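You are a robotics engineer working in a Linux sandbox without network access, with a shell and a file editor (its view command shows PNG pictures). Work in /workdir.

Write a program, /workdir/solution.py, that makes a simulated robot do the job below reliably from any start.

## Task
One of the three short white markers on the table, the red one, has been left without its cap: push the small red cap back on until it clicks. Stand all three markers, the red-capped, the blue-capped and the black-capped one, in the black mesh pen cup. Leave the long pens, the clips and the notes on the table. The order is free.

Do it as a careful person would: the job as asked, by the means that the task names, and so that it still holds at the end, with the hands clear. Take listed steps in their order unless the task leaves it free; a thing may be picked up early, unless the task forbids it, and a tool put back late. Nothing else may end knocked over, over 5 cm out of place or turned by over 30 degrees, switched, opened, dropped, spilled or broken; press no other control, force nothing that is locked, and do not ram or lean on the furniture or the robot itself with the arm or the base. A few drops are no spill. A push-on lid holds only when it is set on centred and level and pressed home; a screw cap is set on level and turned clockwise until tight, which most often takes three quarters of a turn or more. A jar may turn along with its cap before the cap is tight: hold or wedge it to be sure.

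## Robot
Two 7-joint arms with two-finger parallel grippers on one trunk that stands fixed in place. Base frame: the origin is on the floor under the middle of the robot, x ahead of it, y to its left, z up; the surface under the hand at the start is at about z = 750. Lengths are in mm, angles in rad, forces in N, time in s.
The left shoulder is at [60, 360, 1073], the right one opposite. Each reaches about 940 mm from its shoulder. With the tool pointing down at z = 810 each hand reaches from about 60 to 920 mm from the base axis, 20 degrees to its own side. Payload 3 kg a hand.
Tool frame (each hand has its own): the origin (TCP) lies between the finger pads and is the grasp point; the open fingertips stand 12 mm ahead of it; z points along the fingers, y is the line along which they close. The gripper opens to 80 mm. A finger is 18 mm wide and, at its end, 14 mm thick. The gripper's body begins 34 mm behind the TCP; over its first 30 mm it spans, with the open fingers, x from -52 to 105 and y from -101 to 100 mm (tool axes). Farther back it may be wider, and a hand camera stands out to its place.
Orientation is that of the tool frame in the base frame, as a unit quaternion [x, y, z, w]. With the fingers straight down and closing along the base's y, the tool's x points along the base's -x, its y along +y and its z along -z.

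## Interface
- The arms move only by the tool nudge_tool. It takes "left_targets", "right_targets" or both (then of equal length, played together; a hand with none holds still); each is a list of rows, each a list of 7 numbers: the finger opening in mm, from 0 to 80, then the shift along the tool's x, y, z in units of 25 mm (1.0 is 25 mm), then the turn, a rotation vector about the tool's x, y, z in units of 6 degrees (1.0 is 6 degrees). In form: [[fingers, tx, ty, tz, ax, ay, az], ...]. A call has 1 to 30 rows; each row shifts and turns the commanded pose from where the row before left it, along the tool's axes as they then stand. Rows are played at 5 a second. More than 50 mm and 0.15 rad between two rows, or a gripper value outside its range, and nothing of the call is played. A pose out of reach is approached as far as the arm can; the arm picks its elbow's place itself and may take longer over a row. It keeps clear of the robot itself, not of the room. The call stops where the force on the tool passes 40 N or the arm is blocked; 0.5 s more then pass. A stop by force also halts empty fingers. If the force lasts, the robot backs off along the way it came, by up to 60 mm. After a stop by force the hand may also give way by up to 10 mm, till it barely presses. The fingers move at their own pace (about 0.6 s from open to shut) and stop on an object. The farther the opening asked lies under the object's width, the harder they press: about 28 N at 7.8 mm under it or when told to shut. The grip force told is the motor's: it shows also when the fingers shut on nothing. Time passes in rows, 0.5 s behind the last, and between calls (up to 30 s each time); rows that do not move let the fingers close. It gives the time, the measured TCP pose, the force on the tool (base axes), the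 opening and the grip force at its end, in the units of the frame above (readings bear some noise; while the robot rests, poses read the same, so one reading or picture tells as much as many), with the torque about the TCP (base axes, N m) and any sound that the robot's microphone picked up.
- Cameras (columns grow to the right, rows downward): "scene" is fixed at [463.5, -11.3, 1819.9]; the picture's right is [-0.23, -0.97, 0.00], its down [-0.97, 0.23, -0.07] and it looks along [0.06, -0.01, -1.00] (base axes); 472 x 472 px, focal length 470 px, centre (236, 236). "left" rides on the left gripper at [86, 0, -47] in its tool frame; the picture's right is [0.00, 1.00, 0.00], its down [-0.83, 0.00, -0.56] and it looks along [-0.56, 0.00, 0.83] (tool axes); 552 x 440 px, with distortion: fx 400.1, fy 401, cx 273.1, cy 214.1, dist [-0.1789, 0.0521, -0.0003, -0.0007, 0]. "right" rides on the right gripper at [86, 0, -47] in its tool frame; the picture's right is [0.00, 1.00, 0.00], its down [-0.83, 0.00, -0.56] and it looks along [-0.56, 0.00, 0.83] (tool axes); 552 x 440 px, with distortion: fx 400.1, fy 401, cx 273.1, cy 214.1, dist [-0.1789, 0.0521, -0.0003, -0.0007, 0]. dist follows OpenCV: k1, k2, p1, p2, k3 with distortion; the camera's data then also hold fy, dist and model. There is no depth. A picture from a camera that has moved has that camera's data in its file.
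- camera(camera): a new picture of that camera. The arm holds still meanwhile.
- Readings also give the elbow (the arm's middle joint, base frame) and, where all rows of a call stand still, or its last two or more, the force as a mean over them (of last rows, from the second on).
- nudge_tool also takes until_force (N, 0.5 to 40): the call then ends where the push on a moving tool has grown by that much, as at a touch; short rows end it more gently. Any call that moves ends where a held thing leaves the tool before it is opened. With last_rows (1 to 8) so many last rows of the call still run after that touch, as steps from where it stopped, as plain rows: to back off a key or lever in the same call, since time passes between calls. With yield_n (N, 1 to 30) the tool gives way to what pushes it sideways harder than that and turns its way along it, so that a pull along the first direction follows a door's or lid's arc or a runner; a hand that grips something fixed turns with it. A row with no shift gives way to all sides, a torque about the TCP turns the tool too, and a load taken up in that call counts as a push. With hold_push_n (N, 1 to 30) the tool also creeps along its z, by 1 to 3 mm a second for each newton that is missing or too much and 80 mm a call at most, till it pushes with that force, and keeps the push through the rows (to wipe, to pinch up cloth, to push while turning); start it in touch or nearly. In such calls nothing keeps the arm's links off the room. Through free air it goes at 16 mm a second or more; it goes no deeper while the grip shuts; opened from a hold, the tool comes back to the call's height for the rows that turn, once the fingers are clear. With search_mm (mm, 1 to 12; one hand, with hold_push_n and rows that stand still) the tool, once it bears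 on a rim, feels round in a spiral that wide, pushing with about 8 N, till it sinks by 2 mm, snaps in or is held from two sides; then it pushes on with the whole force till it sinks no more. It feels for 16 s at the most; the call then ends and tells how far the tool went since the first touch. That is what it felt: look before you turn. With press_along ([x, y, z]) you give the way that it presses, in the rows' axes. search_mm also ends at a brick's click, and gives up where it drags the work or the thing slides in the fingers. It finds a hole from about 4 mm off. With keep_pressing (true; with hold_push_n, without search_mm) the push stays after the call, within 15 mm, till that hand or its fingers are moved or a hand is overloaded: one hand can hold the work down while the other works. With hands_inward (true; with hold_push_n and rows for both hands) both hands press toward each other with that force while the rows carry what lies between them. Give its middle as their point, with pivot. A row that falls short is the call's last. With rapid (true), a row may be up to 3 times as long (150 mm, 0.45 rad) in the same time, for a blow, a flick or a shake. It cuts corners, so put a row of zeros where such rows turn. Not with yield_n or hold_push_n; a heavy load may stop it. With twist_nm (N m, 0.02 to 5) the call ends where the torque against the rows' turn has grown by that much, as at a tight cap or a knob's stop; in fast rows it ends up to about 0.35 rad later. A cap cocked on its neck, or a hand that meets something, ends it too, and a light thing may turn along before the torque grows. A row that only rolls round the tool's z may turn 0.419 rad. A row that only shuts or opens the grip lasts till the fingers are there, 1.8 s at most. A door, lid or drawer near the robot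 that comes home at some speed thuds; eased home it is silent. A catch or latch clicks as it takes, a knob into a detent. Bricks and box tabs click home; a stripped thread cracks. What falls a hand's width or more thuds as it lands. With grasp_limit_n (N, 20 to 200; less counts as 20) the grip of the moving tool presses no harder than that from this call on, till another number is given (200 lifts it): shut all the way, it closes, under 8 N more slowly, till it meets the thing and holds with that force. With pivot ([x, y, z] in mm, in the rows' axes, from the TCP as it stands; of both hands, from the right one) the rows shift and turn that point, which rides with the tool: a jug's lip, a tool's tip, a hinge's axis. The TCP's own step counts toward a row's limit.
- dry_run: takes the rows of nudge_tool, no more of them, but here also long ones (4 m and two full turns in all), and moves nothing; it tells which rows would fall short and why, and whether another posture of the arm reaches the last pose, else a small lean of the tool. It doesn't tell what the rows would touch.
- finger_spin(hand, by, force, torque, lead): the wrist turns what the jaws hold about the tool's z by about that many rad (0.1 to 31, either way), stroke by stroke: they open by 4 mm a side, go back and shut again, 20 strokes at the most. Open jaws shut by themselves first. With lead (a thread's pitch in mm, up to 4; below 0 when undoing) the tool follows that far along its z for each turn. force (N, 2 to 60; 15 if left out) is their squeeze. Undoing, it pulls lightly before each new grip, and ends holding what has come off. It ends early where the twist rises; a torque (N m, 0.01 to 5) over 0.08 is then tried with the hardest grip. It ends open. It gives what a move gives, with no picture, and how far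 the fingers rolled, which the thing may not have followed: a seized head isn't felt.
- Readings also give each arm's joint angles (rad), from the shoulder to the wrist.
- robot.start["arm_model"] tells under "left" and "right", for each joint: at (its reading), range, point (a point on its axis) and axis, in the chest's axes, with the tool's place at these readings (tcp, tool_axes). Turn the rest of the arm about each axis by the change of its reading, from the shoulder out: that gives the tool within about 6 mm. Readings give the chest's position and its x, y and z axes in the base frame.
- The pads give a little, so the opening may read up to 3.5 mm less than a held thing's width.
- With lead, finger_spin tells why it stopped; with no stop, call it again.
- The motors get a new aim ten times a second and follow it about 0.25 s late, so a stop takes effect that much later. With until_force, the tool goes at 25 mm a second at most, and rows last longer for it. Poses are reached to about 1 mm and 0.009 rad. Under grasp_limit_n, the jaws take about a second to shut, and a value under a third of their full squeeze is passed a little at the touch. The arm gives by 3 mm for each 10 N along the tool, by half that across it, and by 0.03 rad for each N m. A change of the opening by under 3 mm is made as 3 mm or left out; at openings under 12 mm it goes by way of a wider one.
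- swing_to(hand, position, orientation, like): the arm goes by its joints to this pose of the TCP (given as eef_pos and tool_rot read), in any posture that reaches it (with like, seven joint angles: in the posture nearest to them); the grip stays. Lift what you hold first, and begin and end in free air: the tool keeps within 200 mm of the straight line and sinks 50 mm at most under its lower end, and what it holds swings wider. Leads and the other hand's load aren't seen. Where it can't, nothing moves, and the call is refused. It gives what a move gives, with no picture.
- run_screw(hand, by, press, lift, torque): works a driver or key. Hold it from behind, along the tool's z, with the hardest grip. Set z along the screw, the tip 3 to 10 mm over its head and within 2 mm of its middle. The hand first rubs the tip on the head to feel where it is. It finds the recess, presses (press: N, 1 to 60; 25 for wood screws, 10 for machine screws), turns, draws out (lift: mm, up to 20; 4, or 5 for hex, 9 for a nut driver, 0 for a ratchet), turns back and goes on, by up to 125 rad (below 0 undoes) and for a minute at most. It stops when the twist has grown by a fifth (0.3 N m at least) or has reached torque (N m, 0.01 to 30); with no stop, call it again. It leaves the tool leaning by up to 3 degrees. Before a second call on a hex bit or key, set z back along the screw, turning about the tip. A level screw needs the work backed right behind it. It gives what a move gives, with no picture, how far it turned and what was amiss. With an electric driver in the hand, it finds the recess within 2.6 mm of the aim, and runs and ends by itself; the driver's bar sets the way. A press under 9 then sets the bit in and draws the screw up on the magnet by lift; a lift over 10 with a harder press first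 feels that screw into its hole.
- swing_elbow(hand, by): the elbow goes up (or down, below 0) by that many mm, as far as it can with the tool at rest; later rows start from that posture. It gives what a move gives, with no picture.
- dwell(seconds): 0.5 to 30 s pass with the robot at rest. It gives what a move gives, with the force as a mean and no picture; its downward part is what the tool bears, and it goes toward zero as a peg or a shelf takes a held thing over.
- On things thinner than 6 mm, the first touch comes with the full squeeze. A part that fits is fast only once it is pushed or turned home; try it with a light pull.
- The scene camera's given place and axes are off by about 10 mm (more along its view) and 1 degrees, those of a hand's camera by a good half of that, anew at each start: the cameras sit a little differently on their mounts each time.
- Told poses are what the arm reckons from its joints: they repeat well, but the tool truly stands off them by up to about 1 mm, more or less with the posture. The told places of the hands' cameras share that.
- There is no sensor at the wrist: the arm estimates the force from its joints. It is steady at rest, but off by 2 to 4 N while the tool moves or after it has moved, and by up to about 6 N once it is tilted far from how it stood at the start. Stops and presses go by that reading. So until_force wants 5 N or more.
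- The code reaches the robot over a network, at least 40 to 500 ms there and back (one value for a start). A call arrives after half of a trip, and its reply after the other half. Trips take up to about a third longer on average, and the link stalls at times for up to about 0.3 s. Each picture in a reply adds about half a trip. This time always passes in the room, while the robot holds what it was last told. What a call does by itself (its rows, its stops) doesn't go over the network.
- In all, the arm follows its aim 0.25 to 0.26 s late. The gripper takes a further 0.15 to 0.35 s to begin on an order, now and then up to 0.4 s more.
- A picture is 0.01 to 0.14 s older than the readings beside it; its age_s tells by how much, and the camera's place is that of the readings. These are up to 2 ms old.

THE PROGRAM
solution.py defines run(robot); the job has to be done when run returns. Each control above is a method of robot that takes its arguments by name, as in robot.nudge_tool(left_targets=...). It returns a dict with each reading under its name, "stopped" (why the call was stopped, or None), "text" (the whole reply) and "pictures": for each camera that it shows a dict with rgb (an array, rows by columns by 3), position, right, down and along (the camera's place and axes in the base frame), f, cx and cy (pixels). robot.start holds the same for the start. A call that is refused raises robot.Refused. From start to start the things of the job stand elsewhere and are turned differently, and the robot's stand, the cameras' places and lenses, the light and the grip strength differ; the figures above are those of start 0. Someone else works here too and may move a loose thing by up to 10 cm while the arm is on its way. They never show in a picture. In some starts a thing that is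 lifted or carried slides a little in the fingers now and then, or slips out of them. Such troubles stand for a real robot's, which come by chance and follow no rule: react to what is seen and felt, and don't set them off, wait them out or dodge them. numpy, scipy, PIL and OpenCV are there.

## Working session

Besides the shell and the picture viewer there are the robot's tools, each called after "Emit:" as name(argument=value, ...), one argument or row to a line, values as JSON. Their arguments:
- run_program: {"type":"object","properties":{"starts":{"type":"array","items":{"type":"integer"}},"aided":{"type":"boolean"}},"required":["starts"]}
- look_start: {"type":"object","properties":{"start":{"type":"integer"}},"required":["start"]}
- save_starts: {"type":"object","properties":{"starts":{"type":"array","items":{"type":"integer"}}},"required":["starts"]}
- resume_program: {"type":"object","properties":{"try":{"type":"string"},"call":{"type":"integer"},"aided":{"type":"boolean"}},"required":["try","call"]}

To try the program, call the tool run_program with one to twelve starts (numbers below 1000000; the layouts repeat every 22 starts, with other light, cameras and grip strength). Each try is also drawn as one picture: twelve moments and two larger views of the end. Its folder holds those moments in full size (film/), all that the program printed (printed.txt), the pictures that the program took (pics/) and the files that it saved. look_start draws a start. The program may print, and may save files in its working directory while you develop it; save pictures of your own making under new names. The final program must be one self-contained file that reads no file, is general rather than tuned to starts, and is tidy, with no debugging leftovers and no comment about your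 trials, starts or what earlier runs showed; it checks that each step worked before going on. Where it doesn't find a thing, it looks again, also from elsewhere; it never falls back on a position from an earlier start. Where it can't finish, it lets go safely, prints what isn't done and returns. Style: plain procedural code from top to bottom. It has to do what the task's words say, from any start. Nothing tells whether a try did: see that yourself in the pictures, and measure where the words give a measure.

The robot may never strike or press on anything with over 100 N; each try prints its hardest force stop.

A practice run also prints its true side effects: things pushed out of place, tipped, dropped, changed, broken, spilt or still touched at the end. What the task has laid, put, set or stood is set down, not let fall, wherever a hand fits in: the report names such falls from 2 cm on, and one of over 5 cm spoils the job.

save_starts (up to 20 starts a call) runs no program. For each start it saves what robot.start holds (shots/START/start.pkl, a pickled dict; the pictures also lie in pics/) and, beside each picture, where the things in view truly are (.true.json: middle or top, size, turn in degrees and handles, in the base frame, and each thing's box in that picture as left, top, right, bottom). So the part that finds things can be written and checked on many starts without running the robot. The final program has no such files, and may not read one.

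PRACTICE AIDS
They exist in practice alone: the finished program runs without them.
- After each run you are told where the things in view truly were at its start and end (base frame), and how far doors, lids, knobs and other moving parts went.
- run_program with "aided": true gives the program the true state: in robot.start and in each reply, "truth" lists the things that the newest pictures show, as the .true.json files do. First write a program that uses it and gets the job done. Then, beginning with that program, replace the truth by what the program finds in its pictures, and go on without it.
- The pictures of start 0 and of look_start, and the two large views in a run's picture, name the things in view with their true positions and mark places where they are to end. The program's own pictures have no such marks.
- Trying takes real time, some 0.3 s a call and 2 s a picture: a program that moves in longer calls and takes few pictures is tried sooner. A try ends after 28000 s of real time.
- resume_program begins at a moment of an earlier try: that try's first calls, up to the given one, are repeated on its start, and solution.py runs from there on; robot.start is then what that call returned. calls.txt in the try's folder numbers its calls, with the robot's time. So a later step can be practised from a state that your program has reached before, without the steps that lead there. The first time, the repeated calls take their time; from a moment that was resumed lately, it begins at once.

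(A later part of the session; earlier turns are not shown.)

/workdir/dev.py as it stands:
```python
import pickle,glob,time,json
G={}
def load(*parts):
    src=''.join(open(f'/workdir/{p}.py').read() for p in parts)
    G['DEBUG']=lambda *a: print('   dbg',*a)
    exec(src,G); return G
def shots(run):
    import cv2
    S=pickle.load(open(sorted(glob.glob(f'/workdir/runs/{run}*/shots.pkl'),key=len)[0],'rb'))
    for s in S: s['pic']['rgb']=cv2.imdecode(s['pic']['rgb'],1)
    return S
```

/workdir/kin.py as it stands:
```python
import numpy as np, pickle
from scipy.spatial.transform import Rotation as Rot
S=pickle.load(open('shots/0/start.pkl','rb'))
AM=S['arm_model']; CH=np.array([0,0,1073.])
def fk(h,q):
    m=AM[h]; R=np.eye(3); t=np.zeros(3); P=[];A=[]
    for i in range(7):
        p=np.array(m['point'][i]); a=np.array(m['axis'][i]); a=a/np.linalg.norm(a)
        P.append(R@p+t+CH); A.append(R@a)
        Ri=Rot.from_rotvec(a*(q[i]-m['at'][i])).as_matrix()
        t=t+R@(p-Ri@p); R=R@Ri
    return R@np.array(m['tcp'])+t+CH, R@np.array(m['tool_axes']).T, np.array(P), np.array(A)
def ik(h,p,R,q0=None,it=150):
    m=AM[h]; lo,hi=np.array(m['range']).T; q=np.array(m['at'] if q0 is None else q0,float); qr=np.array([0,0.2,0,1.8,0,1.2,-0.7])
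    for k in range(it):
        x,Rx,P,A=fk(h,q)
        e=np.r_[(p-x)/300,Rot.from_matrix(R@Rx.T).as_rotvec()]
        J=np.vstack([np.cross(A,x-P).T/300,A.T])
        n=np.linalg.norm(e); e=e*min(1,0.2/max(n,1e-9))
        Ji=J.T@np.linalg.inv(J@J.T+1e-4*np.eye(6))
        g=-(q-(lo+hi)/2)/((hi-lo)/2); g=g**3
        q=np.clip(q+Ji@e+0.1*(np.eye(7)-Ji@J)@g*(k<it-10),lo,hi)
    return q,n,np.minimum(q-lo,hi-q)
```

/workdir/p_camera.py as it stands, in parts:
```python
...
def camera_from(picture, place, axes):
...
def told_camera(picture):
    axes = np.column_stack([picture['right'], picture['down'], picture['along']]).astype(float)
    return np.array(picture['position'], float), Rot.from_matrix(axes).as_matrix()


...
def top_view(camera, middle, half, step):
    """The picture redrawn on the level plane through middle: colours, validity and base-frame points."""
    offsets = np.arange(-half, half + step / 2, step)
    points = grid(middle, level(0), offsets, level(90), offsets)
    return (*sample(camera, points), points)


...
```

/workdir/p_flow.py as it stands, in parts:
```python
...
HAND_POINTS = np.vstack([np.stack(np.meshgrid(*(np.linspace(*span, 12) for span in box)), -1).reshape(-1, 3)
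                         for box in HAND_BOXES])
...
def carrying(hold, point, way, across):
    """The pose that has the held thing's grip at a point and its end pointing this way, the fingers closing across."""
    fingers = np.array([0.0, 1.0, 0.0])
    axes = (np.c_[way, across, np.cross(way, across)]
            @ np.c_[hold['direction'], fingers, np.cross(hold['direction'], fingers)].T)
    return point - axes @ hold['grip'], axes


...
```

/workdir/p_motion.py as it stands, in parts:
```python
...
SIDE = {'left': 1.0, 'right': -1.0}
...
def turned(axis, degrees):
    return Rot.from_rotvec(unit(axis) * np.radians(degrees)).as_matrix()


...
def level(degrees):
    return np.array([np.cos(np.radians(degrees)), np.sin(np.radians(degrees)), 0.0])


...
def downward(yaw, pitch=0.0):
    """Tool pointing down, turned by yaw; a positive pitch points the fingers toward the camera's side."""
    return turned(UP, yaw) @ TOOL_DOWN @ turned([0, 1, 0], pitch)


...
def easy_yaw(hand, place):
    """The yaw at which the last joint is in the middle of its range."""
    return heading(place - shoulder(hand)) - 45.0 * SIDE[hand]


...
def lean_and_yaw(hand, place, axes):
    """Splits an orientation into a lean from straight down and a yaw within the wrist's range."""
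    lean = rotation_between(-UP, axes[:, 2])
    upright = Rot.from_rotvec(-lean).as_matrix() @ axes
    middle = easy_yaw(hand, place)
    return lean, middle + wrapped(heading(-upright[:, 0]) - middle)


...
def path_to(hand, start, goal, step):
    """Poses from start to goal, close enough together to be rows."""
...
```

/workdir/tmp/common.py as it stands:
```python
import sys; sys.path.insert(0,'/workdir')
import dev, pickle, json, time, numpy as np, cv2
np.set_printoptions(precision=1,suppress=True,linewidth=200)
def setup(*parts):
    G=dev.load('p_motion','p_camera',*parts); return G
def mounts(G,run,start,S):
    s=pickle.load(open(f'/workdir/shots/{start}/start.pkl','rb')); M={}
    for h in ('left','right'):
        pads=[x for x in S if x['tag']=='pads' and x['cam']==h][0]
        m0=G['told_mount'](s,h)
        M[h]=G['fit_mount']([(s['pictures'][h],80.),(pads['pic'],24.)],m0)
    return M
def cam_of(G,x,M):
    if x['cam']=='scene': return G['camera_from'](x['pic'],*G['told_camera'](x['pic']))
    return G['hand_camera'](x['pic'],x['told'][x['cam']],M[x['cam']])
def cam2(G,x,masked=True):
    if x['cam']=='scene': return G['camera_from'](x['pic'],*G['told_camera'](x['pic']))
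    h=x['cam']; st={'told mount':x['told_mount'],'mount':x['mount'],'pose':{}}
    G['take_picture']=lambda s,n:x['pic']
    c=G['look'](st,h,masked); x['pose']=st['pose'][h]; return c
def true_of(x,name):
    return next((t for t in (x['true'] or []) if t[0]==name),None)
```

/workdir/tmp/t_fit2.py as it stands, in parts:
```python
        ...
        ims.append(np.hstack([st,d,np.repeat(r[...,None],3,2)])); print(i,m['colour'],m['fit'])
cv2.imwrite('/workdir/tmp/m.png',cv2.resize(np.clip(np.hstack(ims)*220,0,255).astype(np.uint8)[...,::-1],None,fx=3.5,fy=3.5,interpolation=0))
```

```bash
cd /workdir && nproc && cat > tmp/t_ik5.py <<'E'
import sys; sys.path.insert(0,'tmp')
from common import *
import kin, multiprocessing as mp, itertools
G=setup('p_marker','p_cap','p_flow'); globals().update(G)
d=np.array([np.cos(np.radians(18)),0,np.sin(np.radians(18))])
hr={'grip':np.array([0,0,8.]),'direction':d,'ahead':62.}; hl=dict(hr,ahead=15.)
def poses(hd,rise,roll,delta,cap):
    across=level(hd-90); way=turned(across,rise)@level(hd)
    R=carrying(hr,cap-48*way,way,turned(way,roll)@across); L=carrying(hl,cap+15*way,-way,-turned(way,roll+delta)@across)
    return R,L
def job(a):
    cap=np.array([480,60,0.])
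    R,L=poses(*a,cap)
    low=min(min((p+HAND_POINTS@A.T)[:,2].min()-10,(p-207*A[:,2])[2]-110) for p,A in (R,L))
    if -low>135: return None
    R,L=poses(*a,cap+[0,0,750-low]); out=[]; W=[]
    for h,(p,A) in (('right',R),('left',L)):
        lean,yaw=lean_and_yaw(h,p,A)
        q=None; up=Rot.from_rotvec(-lean).as_matrix()@A; mm=9
        for pp,AA in path_to(h,(np.array([400,430*SIDE[h],1000.]),downward(0)),(p+[0,0,100],up),80)[::2]+path_to(h,(p+[0,0,100],up),(p,A),40):
            q,n,m=kin.ik(h,pp,AA,q,it=13)
        if n>0.01 or m.min()<0.2: return None
        P=kin.fk(h,q)[2]; W.append(P)
        out.append(f"{h[0]} z{A[:,2].round(1)} tw {yaw-easy_yaw(h,p):4.0f} m {m.min():.2f}@{m.argmin()+1} q6 {q[5]:.1f} wr {P[5].round()}")
    return (-low,a,' | '.join(out))
if __name__=='__main__':
    A=list(itertools.product(range(0,200,15),(0,15,30,45),range(-90,91,15),(110,-110)))
    with mp.Pool() as P: res=[r for r in P.map(job,A,chunksize=4) if r]
    for r in sorted(res)[:45]: print(round(r[0]),*r[1:])
E
time python3 tmp/t_ik5.py
```

```text
2
88 (0, 0, -60, 110) r z[ 0.3 -0.8 -0.5] tw   96 m 0.90@2 q6 1.6 wr [ 336.  188. 1006.] | l z[-0.3  0.7 -0.6] tw   88 m 0.93@2 q6 1.7 wr [ 521.  -57. 1036.]
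88 (30, 0, -60, 110) r z[ 0.7 -0.6 -0.5] tw  128 m 1.02@4 q6 1.2 wr [ 289.   97. 1005.] | l z[-0.6  0.5 -0.6] tw  118 m 0.71@7 q6 1.8 wr [ 588.    1. 1038.]
88 (45, 0, -60, 110) r z[ 0.8 -0.4 -0.5] tw  145 m 0.85@4 q6 1.0 wr [ 288.   48. 1006.] | l z[-0.7  0.3 -0.6] tw  132 m 0.55@7 q6 1.8 wr [ 606.   43. 1037.]
88 (60, 0, -60, 110) r z[ 0.9 -0.1 -0.5] tw  161 m 0.74@4 q6 0.9 wr [ 300.    5. 1009.] | l z[-0.8  0.1 -0.6] tw  147 m 0.41@7 q6 1.7 wr [ 610.   88. 1034.]
88 (15, 0, -60, 110) r z[ 0.5 -0.7 -0.5] tw  112 m 1.03@2 q6 1.4 wr [ 305.  145. 1005.] | l z[-0.5  0.6 -0.6] tw  103 m 0.87@7 q6 1.8 wr [ 559.  -34. 1038.]
88 (75, 0, -60, 110) r z[ 0.9  0.1 -0.5] tw  177 m 0.68@4 q6 0.8 wr [ 321.  -32. 1012.] | l z[-0.8 -0.1 -0.6] tw  162 m 0.29@7 q6 1.5 wr [ 599.  131. 1031.]
88 (120, 0, 60, -110) r z[-0.9 -0.1 -0.5] tw -156 m 0.22@7 q6 2.1 wr [ 660.    5. 1009.] | l z[ 0.8  0.1 -0.6] tw -168 m 0.58@4 q6 0.6 wr [ 348.   93. 1033.]
93 (0, 0, -45, 110) r z[ 0.3 -0.7 -0.7] tw   93 m 1.08@2 q6 1.4 wr [ 342.  140. 1042.] | l z[-0.3  0.9 -0.4] tw   92 m 0.76@2 q6 2.0 wr [ 524. -103. 1006.]
93 (15, 0, -45, 110) r z[ 0.5 -0.6 -0.7] tw  109 m 1.07@4 q6 1.2 wr [ 321.  100. 1039.] | l z[-0.5  0.8 -0.4] tw  106 m 0.69@2 q6 2.1 wr [ 573.  -79. 1009.]
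93 (45, 0, -45, 110) r z[ 0.7 -0.3 -0.7] tw  142 m 0.79@4 q6 0.8 wr [ 319.   12. 1037.] | l z[-0.8  0.4 -0.4] tw  135 m 0.49@7 q6 2.1 wr [ 643.   14. 1009.]
93 (75, 0, -45, 110) r z[ 0.7  0.1 -0.7] tw  175 m 0.73@4 q6 0.4 wr [ 369.  -48. 1044.] | l z[-0.9 -0.1 -0.4] tw  165 m 0.21@7 q6 1.9 wr [ 645.  125. 1003.]
93 (135, 0, 45, -110) r z[-0.7 -0.3 -0.7] tw -138 m 0.49@7 q6 1.8 wr [ 620.   36. 1050.] | l z[ 0.8  0.4 -0.4] tw -156 m 0.65@4 q6 1.0 wr [ 306.   31. 1004.]
93 (180, 0, 45, -110) r z[-0.3 -0.7 -0.7] tw  -95 m 0.49@2 q6 2.0 wr [ 547.  164. 1050.] | l z[ 0.3  0.9 -0.4] tw -109 m 1.07@2 q6 1.5 wr [ 369.  -82. 1000.]
93 (195, 0, 45, -110) r z[-0.1 -0.7 -0.7] tw  -81 m 0.60@2 q6 1.9 wr [ 506.  183. 1046.] | l z[ 0.1  0.9 -0.4] tw  -94 m 0.97@2 q6 1.7 wr [ 412. -105. 1001.]
93 (30, 0, -45, 110) r z[ 0.6 -0.4 -0.7] tw  126 m 0.91@4 q6 1.0 wr [ 312.   56. 1037.] | l z[-0.7  0.6 -0.4] tw  121 m 0.65@2 q6 2.1 wr [ 615.  -39. 1010.]
93 (60, 0, -45, 110) r z[ 0.7 -0.1 -0.7] tw  158 m 0.73@4 q6 0.6 wr [ 339.  -25. 1039.] | l z[-0.9  0.2 -0.4] tw  150 m 0.33@7 q6 2.0 wr [ 653.   71. 1006.]
93 (120, 0, 45, -110) r z[-0.7 -0.1 -0.7] tw -153 m 0.34@7 q6 1.7 wr [ 614.  -11. 1046.] | l z[ 0.9  0.2 -0.4] tw -171 m 0.55@4 q6 0.9 wr [ 308.   69. 1007.]
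93 (150, 0, 45, -110) r z[-0.6 -0.4 -0.7] tw -123 m 0.58@2 q6 2.0 wr [ 610.   85. 1052.] | l z[ 0.7  0.6 -0.4] tw -140 m 0.78@4 q6 1.2 wr [ 315.   -9. 1001.]
93 (165, 0, 45, -110) r z[-0.5 -0.6 -0.7] tw -109 m 0.46@2 q6 2.1 wr [ 584.  130. 1053.] | l z[ 0.5  0.8 -0.4] tw -125 m 0.95@4 q6 1.3 wr [ 336.  -48. 1000.]
97 (45, 15, -45, 110) r z[ 0.8 -0.1 -0.6] tw  136 m 0.75@4 q6 0.8 wr [ 308.    6. 1019.] | l z[-0.7  0.5 -0.5] tw  144 m 0.31@7 q6 2.0 wr [ 619.   -5. 1029.]
97 (135, 15, 45, -110) r z[-0.8 -0.1 -0.6] tw -132 m 0.59@2 q6 1.9 wr [ 649.   11. 1022.] | l z[ 0.7  0.5 -0.5] tw -165 m 0.69@4 q6 1.0 wr [ 318.   23. 1020.]
97 (15, 15, -45, 110) r z[ 0.6 -0.5 -0.6] tw  103 m 1.03@4 q6 1.1 wr [ 298.   96. 1016.] | l z[-0.4  0.8 -0.5] tw  115 m 0.62@7 q6 2.0 wr [ 544.  -79. 1027.]
97 (0, 15, -45, 110) r z[ 0.5 -0.7 -0.6] tw   87 m 1.05@2 q6 1.3 wr [ 315.  142. 1017.] | l z[-0.2  0.9 -0.5] tw  101 m 0.73@7 q6 1.8 wr [ 497.  -95. 1024.]
97 (30, 15, -45, 110) r z[ 0.7 -0.3 -0.6] tw  119 m 0.86@4 q6 0.9 wr [ 296.   48. 1017.] | l z[-0.6  0.6 -0.5] tw  130 m 0.48@7 q6 2.0 wr [ 587.  -49. 1029.]
99 (0, 15, -30, 110) r z[ 0.5 -0.5 -0.7] tw   87 m 1.03@4 q6 1.0 wr [ 319.   88. 1037.] | l z[-0.3  0.9 -0.2] tw  107 m 0.68@2 q6 2.1 wr [ 509. -132.  982.]
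99 (15, 15, -30, 110) r z[ 0.6 -0.3 -0.7] tw  103 m 0.88@4 q6 0.8 wr [ 315.   44. 1035.] | l z[-0.5  0.8 -0.2] tw  121 m 0.56@2 q6 2.3 wr [ 565. -113.  985.]
99 (180, 15, 30, -110) r z[-0.5 -0.5 -0.7] tw  -88 m 0.49@2 q6 2.0 wr [ 593.  117. 1052.] | l z[ 0.3  0.9 -0.2] tw -125 m 0.96@2 q6 1.7 wr [ 374. -112.  979.]
99 (30, 15, -30, 110) r z[ 0.7 -0.2 -0.7] tw  119 m 0.77@4 q6 0.6 wr [ 325.    2. 1035.] | l z[-0.7  0.7 -0.2] tw  136 m 0.46@2 q6 2.4 wr [616. -75. 989.]
99 (45, 15, -30, 110) r z[ 0.7  0.  -0.7] tw  135 m 0.73@4 q6 0.4 wr [ 349.  -31. 1039.] | l z[-0.8  0.5 -0.2] tw  151 m 0.24@7 q6 2.4 wr [656. -18. 989.]
99 (135, 15, 30, -110) r z[-0.7  0.  -0.7] tw -131 m 0.73@7 q6 1.5 wr [ 609.  -25. 1042.] | l z[ 0.8  0.5 -0.2] tw -171 m 0.71@4 q6 1.2 wr [290.   4. 984.]
99 (150, 15, 30, -110) r z[-0.7 -0.2 -0.7] tw -116 m 0.73@2 q6 1.7 wr [ 619.   21. 1046.] | l z[ 0.7  0.7 -0.2] tw -155 m 0.87@4 q6 1.4 wr [306. -39. 981.]
99 (195, 15, 30, -110) r z[-0.4 -0.6 -0.7] tw  -74 m 0.46@2 q6 2.0 wr [ 559.  155. 1051.] | l z[ 0.   1.  -0.2] tw -109 m 0.85@2 q6 1.9 wr [ 424. -134.  980.]
99 (165, 15, 30, -110) r z[-0.6 -0.3 -0.7] tw -102 m 0.61@2 q6 1.9 wr [ 614.   70. 1050.] | l z[ 0.5  0.8 -0.2] tw -140 m 1.06@4 q6 1.5 wr [334. -80. 980.]
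100 (0, 30, -30, 110) r z[ 0.7 -0.5 -0.6] tw   83 m 1.03@4 q6 1.1 wr [ 295.   97. 1006.] | l z[-0.2  0.9 -0.3] tw  118 m 0.47@7 q6 2.0 wr [ 492. -125.  998.]
100 (15, 30, -30, 110) r z[ 0.8 -0.3 -0.6] tw   99 m 0.87@4 q6 0.9 wr [ 294.   50. 1007.] | l z[-0.4  0.9 -0.3] tw  133 m 0.39@7 q6 2.2 wr [ 546. -112. 1001.]
100 (30, 30, -30, 110) r z[ 0.8 -0.1 -0.6] tw  115 m 0.76@4 q6 0.7 wr [ 306.    9. 1011.] | l z[-0.6  0.7 -0.3] tw  147 m 0.25@7 q6 2.3 wr [ 596.  -81. 1004.]
100 (150, 30, 30, -110) r z[-0.8 -0.1 -0.6] tw -112 m 0.54@2 q6 1.9 wr [ 656.    5. 1009.] | l z[ 0.6  0.7 -0.3] tw -166 m 0.90@4 q6 1.3 wr [318. -43. 996.]
102 (15, 45, -15, 110) r z[ 0.9 -0.  -0.4] tw   99 m 0.79@4 q6 0.8 wr [288.  23. 985.] | l z[-0.5  0.8 -0.2] tw  156 m 0.22@7 q6 2.4 wr [ 559. -130.  973.]
102 (105, 45, -15, 110) r z[ 0.   0.9 -0.4] tw -166 m 0.84@4 q6 0.5 wr [ 460. -130.  986.] | l z[-0.8 -0.5 -0.2] tw -115 m 0.23@7 q6 1.8 wr [626. 211. 972.]
102 (0, 45, -15, 110) r z[ 0.9 -0.2 -0.4] tw   83 m 0.90@4 q6 1.0 wr [280.  64. 980.] | l z[-0.3  0.9 -0.2] tw  141 m 0.22@7 q6 2.2 wr [ 507. -143.  973.]
102 (0, 45, 15, -110) r z[ 0.9  0.2 -0.4] tw   91 m 0.61@5 q6 0.7 wr [299.   4. 989.] | l z[-0.3 -0.9 -0.2] tw   18 m 0.85@4 q6 1.3 wr [512. 261. 976.]
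102 (15, 45, 0, -110) r z[ 0.9  0.2 -0.5] tw  103 m 0.62@5 q6 0.7 wr [304.  -2. 993.] | l z[-0.2 -1.   0. ] tw   19 m 0.85@4 q6 1.5 wr [506. 280. 943.]
102 (105, 45, 0, 110) r z[-0.2  0.9 -0.5] tw -161 m 0.89@4 q6 0.6 wr [ 479. -141.  978.] | l z[-0.7 -0.7  0. ] tw -101 m 0.28@7 q6 1.8 wr [610. 245. 937.]
102 (120, 45, 0, 110) r z[-0.4  0.8 -0.5] tw -146 m 0.91@2 q6 0.9 wr [ 526. -140.  973.] | l z[-0.5 -0.8  0. ] tw  -86 m 0.20@7 q6 1.7 wr [563. 269. 940.]
102 (0, 45, 0, -110) r z[ 0.9  0.  -0.5] tw   87 m 0.80@4 q6 0.8 wr [291.  27. 988.] | l z[-0.4 -0.9  0. ] tw    4 m 0.99@2 q6 1.6 wr [554. 270. 940.]
real	0m21.429s
user	0m42.313s
sys	0m0.097s
```

```bash
cd /workdir && sed -e 's/A=list(itertools.product(.*/A=list(itertools.product((-20,-10,0,10,20,30),(25,35,45,55),(0,10,20,30,40),(-110,-100)))/; s/cap=np.array(\[480,60,0.\])/cap=np.array([500,60,0.])/; s/for r in sorted(res)\[:45\]/for r in sorted([r for r in res if r[1][3]==-110],key=lambda r:(-r[1][2],r[1][1],r[1][0]))[:50]/' tmp/t_ik5.py > tmp/t_ik6.py && python3 tmp/t_ik6.py
cat > tmp/top.py <<'E'
import sys; sys.path.insert(0,'tmp')
from common import *
G=setup('p_marker','p_cap'); globals().update(G)
ims=[]
for s in (7,14,16):
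    st=pickle.load(open(f'shots/{s}/start.pkl','rb')); p=st['pictures']['scene']; c=camera_from(p,*told_camera(p))
    col,seen,pts=top_view(c,np.array([600,50,750.]),350,1.6); im=np.ascontiguousarray(col[::-1,::-1,::-1].astype(np.uint8))
    px=lambda x,y:(int((400-y)/1.6),int((950-x)/1.6))
    for x in range(300,901,100): cv2.line(im,px(x,400),px(x,-300),(0,255,255),1); cv2.putText(im,str(x),px(x+4,398),0,0.35,(0,255,255))
    for y in range(-200,301,100): cv2.line(im,px(250,y),px(950,y),(0,255,255),1); cv2.putText(im,str(y),px(930,y-3),0,0.35,(0,255,255))
    ims.append(im)
cv2.imwrite('tmp/m.png',np.hstack(ims))
E
python3 tmp/top.py
```

```text
107 (-20, 25, 40, -110) r z[ 0.8  0.4 -0.5] tw   70 m 0.37@5 q6 0.6 wr [ 346.   -6. 1023.] | l z[-0.4 -0.8 -0.4] tw   29 m 0.99@4 q6 1.2 wr [ 547.  224. 1019.]
121 (-20, 35, 40, -110) r z[ 0.8  0.3 -0.4] tw   75 m 0.44@5 q6 0.7 wr [ 322.   -1. 1013.] | l z[-0.4 -0.8 -0.4] tw   23 m 0.92@4 q6 1.2 wr [ 530.  224. 1039.]
132 (-20, 45, 40, -110) r z[ 0.9  0.3 -0.3] tw   79 m 0.48@5 q6 0.9 wr [304.  -1. 995.] | l z[-0.3 -0.8 -0.4] tw   17 m 0.86@4 q6 1.1 wr [ 514.  225. 1052.]
94 (-20, 25, 30, -110) r z[ 0.8  0.2 -0.6] tw   69 m 0.67@5 q6 0.3 wr [ 354.   17. 1023.] | l z[-0.5 -0.8 -0.3] tw   24 m 1.03@2 q6 1.3 wr [572. 238. 982.]
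108 (-20, 35, 30, -110) r z[ 0.8  0.2 -0.5] tw   73 m 0.73@5 q6 0.6 wr [ 328.   15. 1010.] | l z[-0.5 -0.8 -0.3] tw   17 m 1.03@4 q6 1.3 wr [ 559.  237. 1003.]
108 (-10, 35, 30, -110) r z[ 0.8  0.3 -0.5] tw   83 m 0.41@5 q6 0.7 wr [ 338.  -11. 1011.] | l z[-0.3 -0.9 -0.3] tw   27 m 0.91@4 q6 1.2 wr [ 530.  243. 1005.]
120 (-20, 45, 30, -110) r z[ 0.9  0.2 -0.4] tw   76 m 0.74@5 q6 0.8 wr [306.  18. 994.] | l z[-0.4 -0.8 -0.3] tw   10 m 0.97@4 q6 1.3 wr [ 545.  238. 1022.]
120 (-10, 45, 30, -110) r z[ 0.9  0.3 -0.4] tw   87 m 0.45@5 q6 0.8 wr [312.  -2. 996.] | l z[-0.3 -0.9 -0.3] tw   20 m 0.86@4 q6 1.2 wr [ 516.  241. 1024.]
130 (-20, 55, 30, -110) r z[ 1.   0.2 -0.2] tw   81 m 0.74@5 q6 1.0 wr [289.  21. 972.] | l z[-0.4 -0.9 -0.3] tw    3 m 0.91@4 q6 1.3 wr [ 531.  238. 1036.]
130 (-10, 55, 30, -110) r z[ 0.9  0.3 -0.2] tw   91 m 0.48@5 q6 1.0 wr [295.  -4. 973.] | l z[-0.2 -0.9 -0.3] tw   13 m 0.80@4 q6 1.2 wr [ 502.  240. 1037.]
104 (-20, 25, 20, -110) r z[ 0.7  0.1 -0.7] tw   68 m 0.86@4 q6 0.4 wr [ 355.    9. 1031.] | l z[-0.6 -0.8 -0.1] tw   18 m 0.94@2 q6 1.5 wr [595. 247. 961.]
104 (-10, 25, 20, -110) r z[ 0.7  0.2 -0.7] tw   79 m 0.78@5 q6 0.3 wr [ 368.    3. 1038.] | l z[-0.4 -0.9 -0.1] tw   28 m 1.01@2 q6 1.4 wr [564. 259. 964.]
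96 (-20, 35, 20, -110) r z[ 0.8  0.  -0.6] tw   71 m 0.87@4 q6 0.6 wr [ 330.   27. 1003.] | l z[-0.6 -0.8 -0.2] tw   10 m 0.97@2 q6 1.5 wr [586. 246. 965.]
96 (-10, 35, 20, -110) r z[ 0.8  0.2 -0.6] tw   81 m 0.74@5 q6 0.5 wr [ 338.   14. 1008.] | l z[-0.4 -0.9 -0.2] tw   19 m 1.03@4 q6 1.4 wr [556. 256. 968.]
108 (-20, 45, 20, -110) r z[ 0.9  0.  -0.4] tw   73 m 0.86@4 q6 0.8 wr [307.  36. 987.] | l z[-0.5 -0.8 -0.2] tw    2 m 1.06@2 q6 1.5 wr [576. 244. 988.]
108 (-10, 45, 20, -110) r z[ 0.9  0.2 -0.4] tw   84 m 0.74@5 q6 0.7 wr [313.  15. 991.] | l z[-0.4 -0.9 -0.2] tw   12 m 0.97@4 q6 1.3 wr [545. 253. 990.]
108 (0, 45, 20, -110) r z[ 0.9  0.3 -0.4] tw   94 m 0.43@5 q6 0.6 wr [317.   3. 993.] | l z[-0.2 -1.  -0.2] tw   21 m 0.86@4 q6 1.3 wr [515. 257. 992.]
120 (-20, 55, 20, -110) r z[ 1.  -0.  -0.3] tw   76 m 0.86@4 q6 1.0 wr [288.  43. 967.] | l z[-0.5 -0.8 -0.3] tw   -6 m 1.04@4 q6 1.4 wr [ 564.  244. 1008.]
120 (-10, 55, 20, -110) r z[ 1.   0.2 -0.3] tw   87 m 0.73@5 q6 0.9 wr [293.  18. 970.] | l z[-0.3 -0.9 -0.3] tw    4 m 0.92@4 q6 1.3 wr [ 533.  251. 1010.]
120 (0, 55, 20, -110) r z[ 0.9  0.3 -0.3] tw   97 m 0.47@5 q6 0.9 wr [300.  -5. 971.] | l z[-0.2 -1.  -0.3] tw   14 m 0.81@4 q6 1.2 wr [ 503.  252. 1012.]
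112 (-20, 25, 10, -110) r z[ 0.7 -0.1 -0.7] tw   68 m 0.87@4 q6 0.6 wr [ 345.   21. 1037.] | l z[-0.6 -0.8  0. ] tw   11 m 0.84@2 q6 1.7 wr [616. 252. 937.]
112 (-10, 25, 10, -110) r z[ 0.7  0.  -0.7] tw   78 m 0.83@4 q6 0.4 wr [ 357.   -1. 1039.] | l z[-0.5 -0.9  0. ] tw   21 m 0.92@2 q6 1.6 wr [585. 267. 940.]
112 (0, 25, 10, -110) r z[ 0.7  0.2 -0.7] tw   89 m 0.81@6 q6 0.2 wr [ 374.  -12. 1046.] | l z[-0.3 -0.9  0. ] tw   30 m 0.99@2 q6 1.5 wr [553. 276. 943.]
112 (10, 25, 10, -110) r z[ 0.6  0.3 -0.7] tw   99 m 0.37@5 q6 0.1 wr [ 381.   10. 1057.] | l z[-0.2 -1.   0. ] tw   40 m 0.90@4 q6 1.4 wr [521. 281. 946.]
102 (-20, 35, 10, -110) r z[ 0.8 -0.1 -0.6] tw   69 m 0.90@4 q6 0.7 wr [ 325.   41. 1009.] | l z[-0.6 -0.8 -0. ] tw    2 m 0.87@2 q6 1.7 wr [612. 248. 943.]
102 (-10, 35, 10, -110) r z[ 0.8  0.  -0.6] tw   79 m 0.85@4 q6 0.6 wr [ 334.   19. 1013.] | l z[-0.5 -0.9 -0. ] tw   11 m 0.94@2 q6 1.5 wr [581. 263. 945.]
102 (0, 35, 10, -110) r z[ 0.8  0.2 -0.6] tw   90 m 0.79@5 q6 0.4 wr [ 345.    6. 1018.] | l z[-0.3 -0.9 -0. ] tw   21 m 1.01@4 q6 1.4 wr [549. 272. 948.]
102 (10, 35, 10, -110) r z[ 0.7  0.3 -0.6] tw  101 m 0.47@5 q6 0.5 wr [ 356.  -20. 1018.] | l z[-0.2 -1.  -0. ] tw   31 m 0.89@4 q6 1.4 wr [518. 276. 951.]
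95 (-20, 45, 10, -110) r z[ 0.9 -0.1 -0.4] tw   71 m 0.93@4 q6 0.9 wr [306.  57. 977.] | l z[-0.6 -0.8 -0.1] tw   -7 m 0.91@2 q6 1.6 wr [605. 245. 952.]
95 (-10, 45, 10, -110) r z[ 0.9  0.  -0.4] tw   81 m 0.86@4 q6 0.7 wr [311.  33. 981.] | l z[-0.5 -0.9 -0.1] tw    3 m 0.98@2 q6 1.5 wr [575. 259. 954.]
95 (0, 45, 10, -110) r z[ 0.9  0.2 -0.4] tw   91 m 0.74@5 q6 0.7 wr [317.  15. 984.] | l z[-0.3 -0.9 -0.1] tw   13 m 0.98@4 q6 1.4 wr [543. 267. 956.]
109 (-20, 55, 10, -110) r z[ 0.9 -0.2 -0.3] tw   72 m 0.95@4 q6 1.0 wr [288.  67. 959.] | l z[-0.6 -0.8 -0.2] tw  -15 m 1.00@2 q6 1.6 wr [596. 244. 979.]
109 (-10, 55, 10, -110) r z[ 1.  -0.  -0.3] tw   83 m 0.86@4 q6 1.0 wr [291.  40. 962.] | l z[-0.5 -0.9 -0.2] tw   -5 m 1.05@4 q6 1.5 wr [565. 256. 981.]
109 (0, 55, 10, -110) r z[ 0.9  0.2 -0.3] tw   93 m 0.73@5 q6 0.9 wr [296.  16. 965.] | l z[-0.3 -0.9 -0.2] tw    4 m 0.93@4 q6 1.4 wr [534. 262. 983.]
109 (10, 55, 10, -110) r z[ 0.9  0.3 -0.3] tw  103 m 0.47@5 q6 0.8 wr [300.  -1. 965.] | l z[-0.1 -1.  -0.2] tw   14 m 0.81@4 q6 1.3 wr [503. 264. 985.]
121 (-20, 35, 0, -110) r z[ 0.8 -0.3 -0.6] tw   67 m 0.96@4 q6 0.9 wr [ 320.   64. 1026.] | l z[-0.7 -0.7  0.1] tw   -7 m 0.79@2 q6 1.9 wr [636. 245. 932.]
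121 (-10, 35, 0, -110) r z[ 0.8 -0.1 -0.6] tw   78 m 0.87@4 q6 0.7 wr [ 323.   35. 1027.] | l z[-0.6 -0.8  0.1] tw    2 m 0.87@2 q6 1.7 wr [605. 263. 934.]
121 (0, 35, 0, -110) r z[ 0.8  0.  -0.6] tw   88 m 0.81@4 q6 0.6 wr [ 333.   11. 1031.] | l z[-0.4 -0.9  0.1] tw   12 m 0.95@2 q6 1.6 wr [573. 277. 937.]
121 (10, 35, 0, -110) r z[ 0.8  0.1 -0.6] tw   99 m 0.79@4 q6 0.5 wr [ 346.   -7. 1035.] | l z[-0.3 -1.   0.1] tw   22 m 0.97@4 q6 1.6 wr [540. 284. 940.]
121 (20, 35, 0, -110) r z[ 0.8  0.3 -0.6] tw  109 m 0.51@5 q6 0.4 wr [ 357.  -16. 1040.] | l z[-0.1 -1.   0.1] tw   32 m 0.85@4 q6 1.5 wr [508. 287. 943.]
102 (-20, 45, 0, -110) r z[ 0.8 -0.3 -0.5] tw   68 m 1.00@4 q6 1.0 wr [304.  81. 982.] | l z[-0.7 -0.7  0. ] tw  -17 m 0.80@2 q6 1.8 wr [633. 241. 933.]
102 (-10, 45, 0, -110) r z[ 0.9 -0.2 -0.5] tw   78 m 0.91@4 q6 0.9 wr [305.  52. 985.] | l z[-0.6 -0.8  0. ] tw   -7 m 0.88@2 q6 1.7 wr [602. 259. 935.]
102 (0, 45, 0, -110) r z[ 0.9  0.  -0.5] tw   89 m 0.84@4 q6 0.8 wr [311.  27. 988.] | l z[-0.4 -0.9  0. ] tw    3 m 0.95@2 q6 1.6 wr [571. 271. 938.]
102 (10, 45, 0, -110) r z[ 0.9  0.2 -0.5] tw   99 m 0.74@5 q6 0.7 wr [320.   8. 992.] | l z[-0.3 -1.   0. ] tw   13 m 0.97@4 q6 1.5 wr [538. 279. 941.]
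102 (20, 45, 0, -110) r z[ 0.8  0.3 -0.5] tw  110 m 0.40@5 q6 0.5 wr [320.  10. 993.] | l z[-0.1 -1.   0. ] tw   23 m 0.85@4 q6 1.4 wr [507. 281. 943.]
102 (-20, 55, 0, -110) r z[ 0.9 -0.3 -0.3] tw   68 m 1.01@2 q6 1.1 wr [288.  94. 950.] | l z[-0.7 -0.7 -0.1] tw  -25 m 0.86@2 q6 1.7 wr [626. 237. 952.]
102 (-10, 55, 0, -110) r z[ 0.9 -0.2 -0.3] tw   79 m 0.94@4 q6 1.0 wr [288.  64. 953.] | l z[-0.6 -0.8 -0.1] tw  -16 m 0.94@2 q6 1.6 wr [596. 254. 954.]
102 (0, 55, 0, -110) r z[ 1.   0.  -0.3] tw   89 m 0.86@4 q6 0.9 wr [292.  37. 957.] | l z[-0.4 -0.9 -0.1] tw   -6 m 1.01@2 q6 1.5 wr [564. 266. 956.]
102 (10, 55, 0, -110) r z[ 0.9  0.2 -0.3] tw   99 m 0.73@5 q6 0.9 wr [297.  14. 959.] | l z[-0.3 -1.  -0.1] tw    4 m 0.93@4 q6 1.4 wr [533. 272. 959.]
102 (20, 55, 0, -110) r z[ 0.9  0.3 -0.3] tw  110 m 0.42@5 q6 0.9 wr [306. -14. 960.] | l z[-0.1 -1.  -0.1] tw   14 m 0.82@4 q6 1.3 wr [501. 274. 961.]
```

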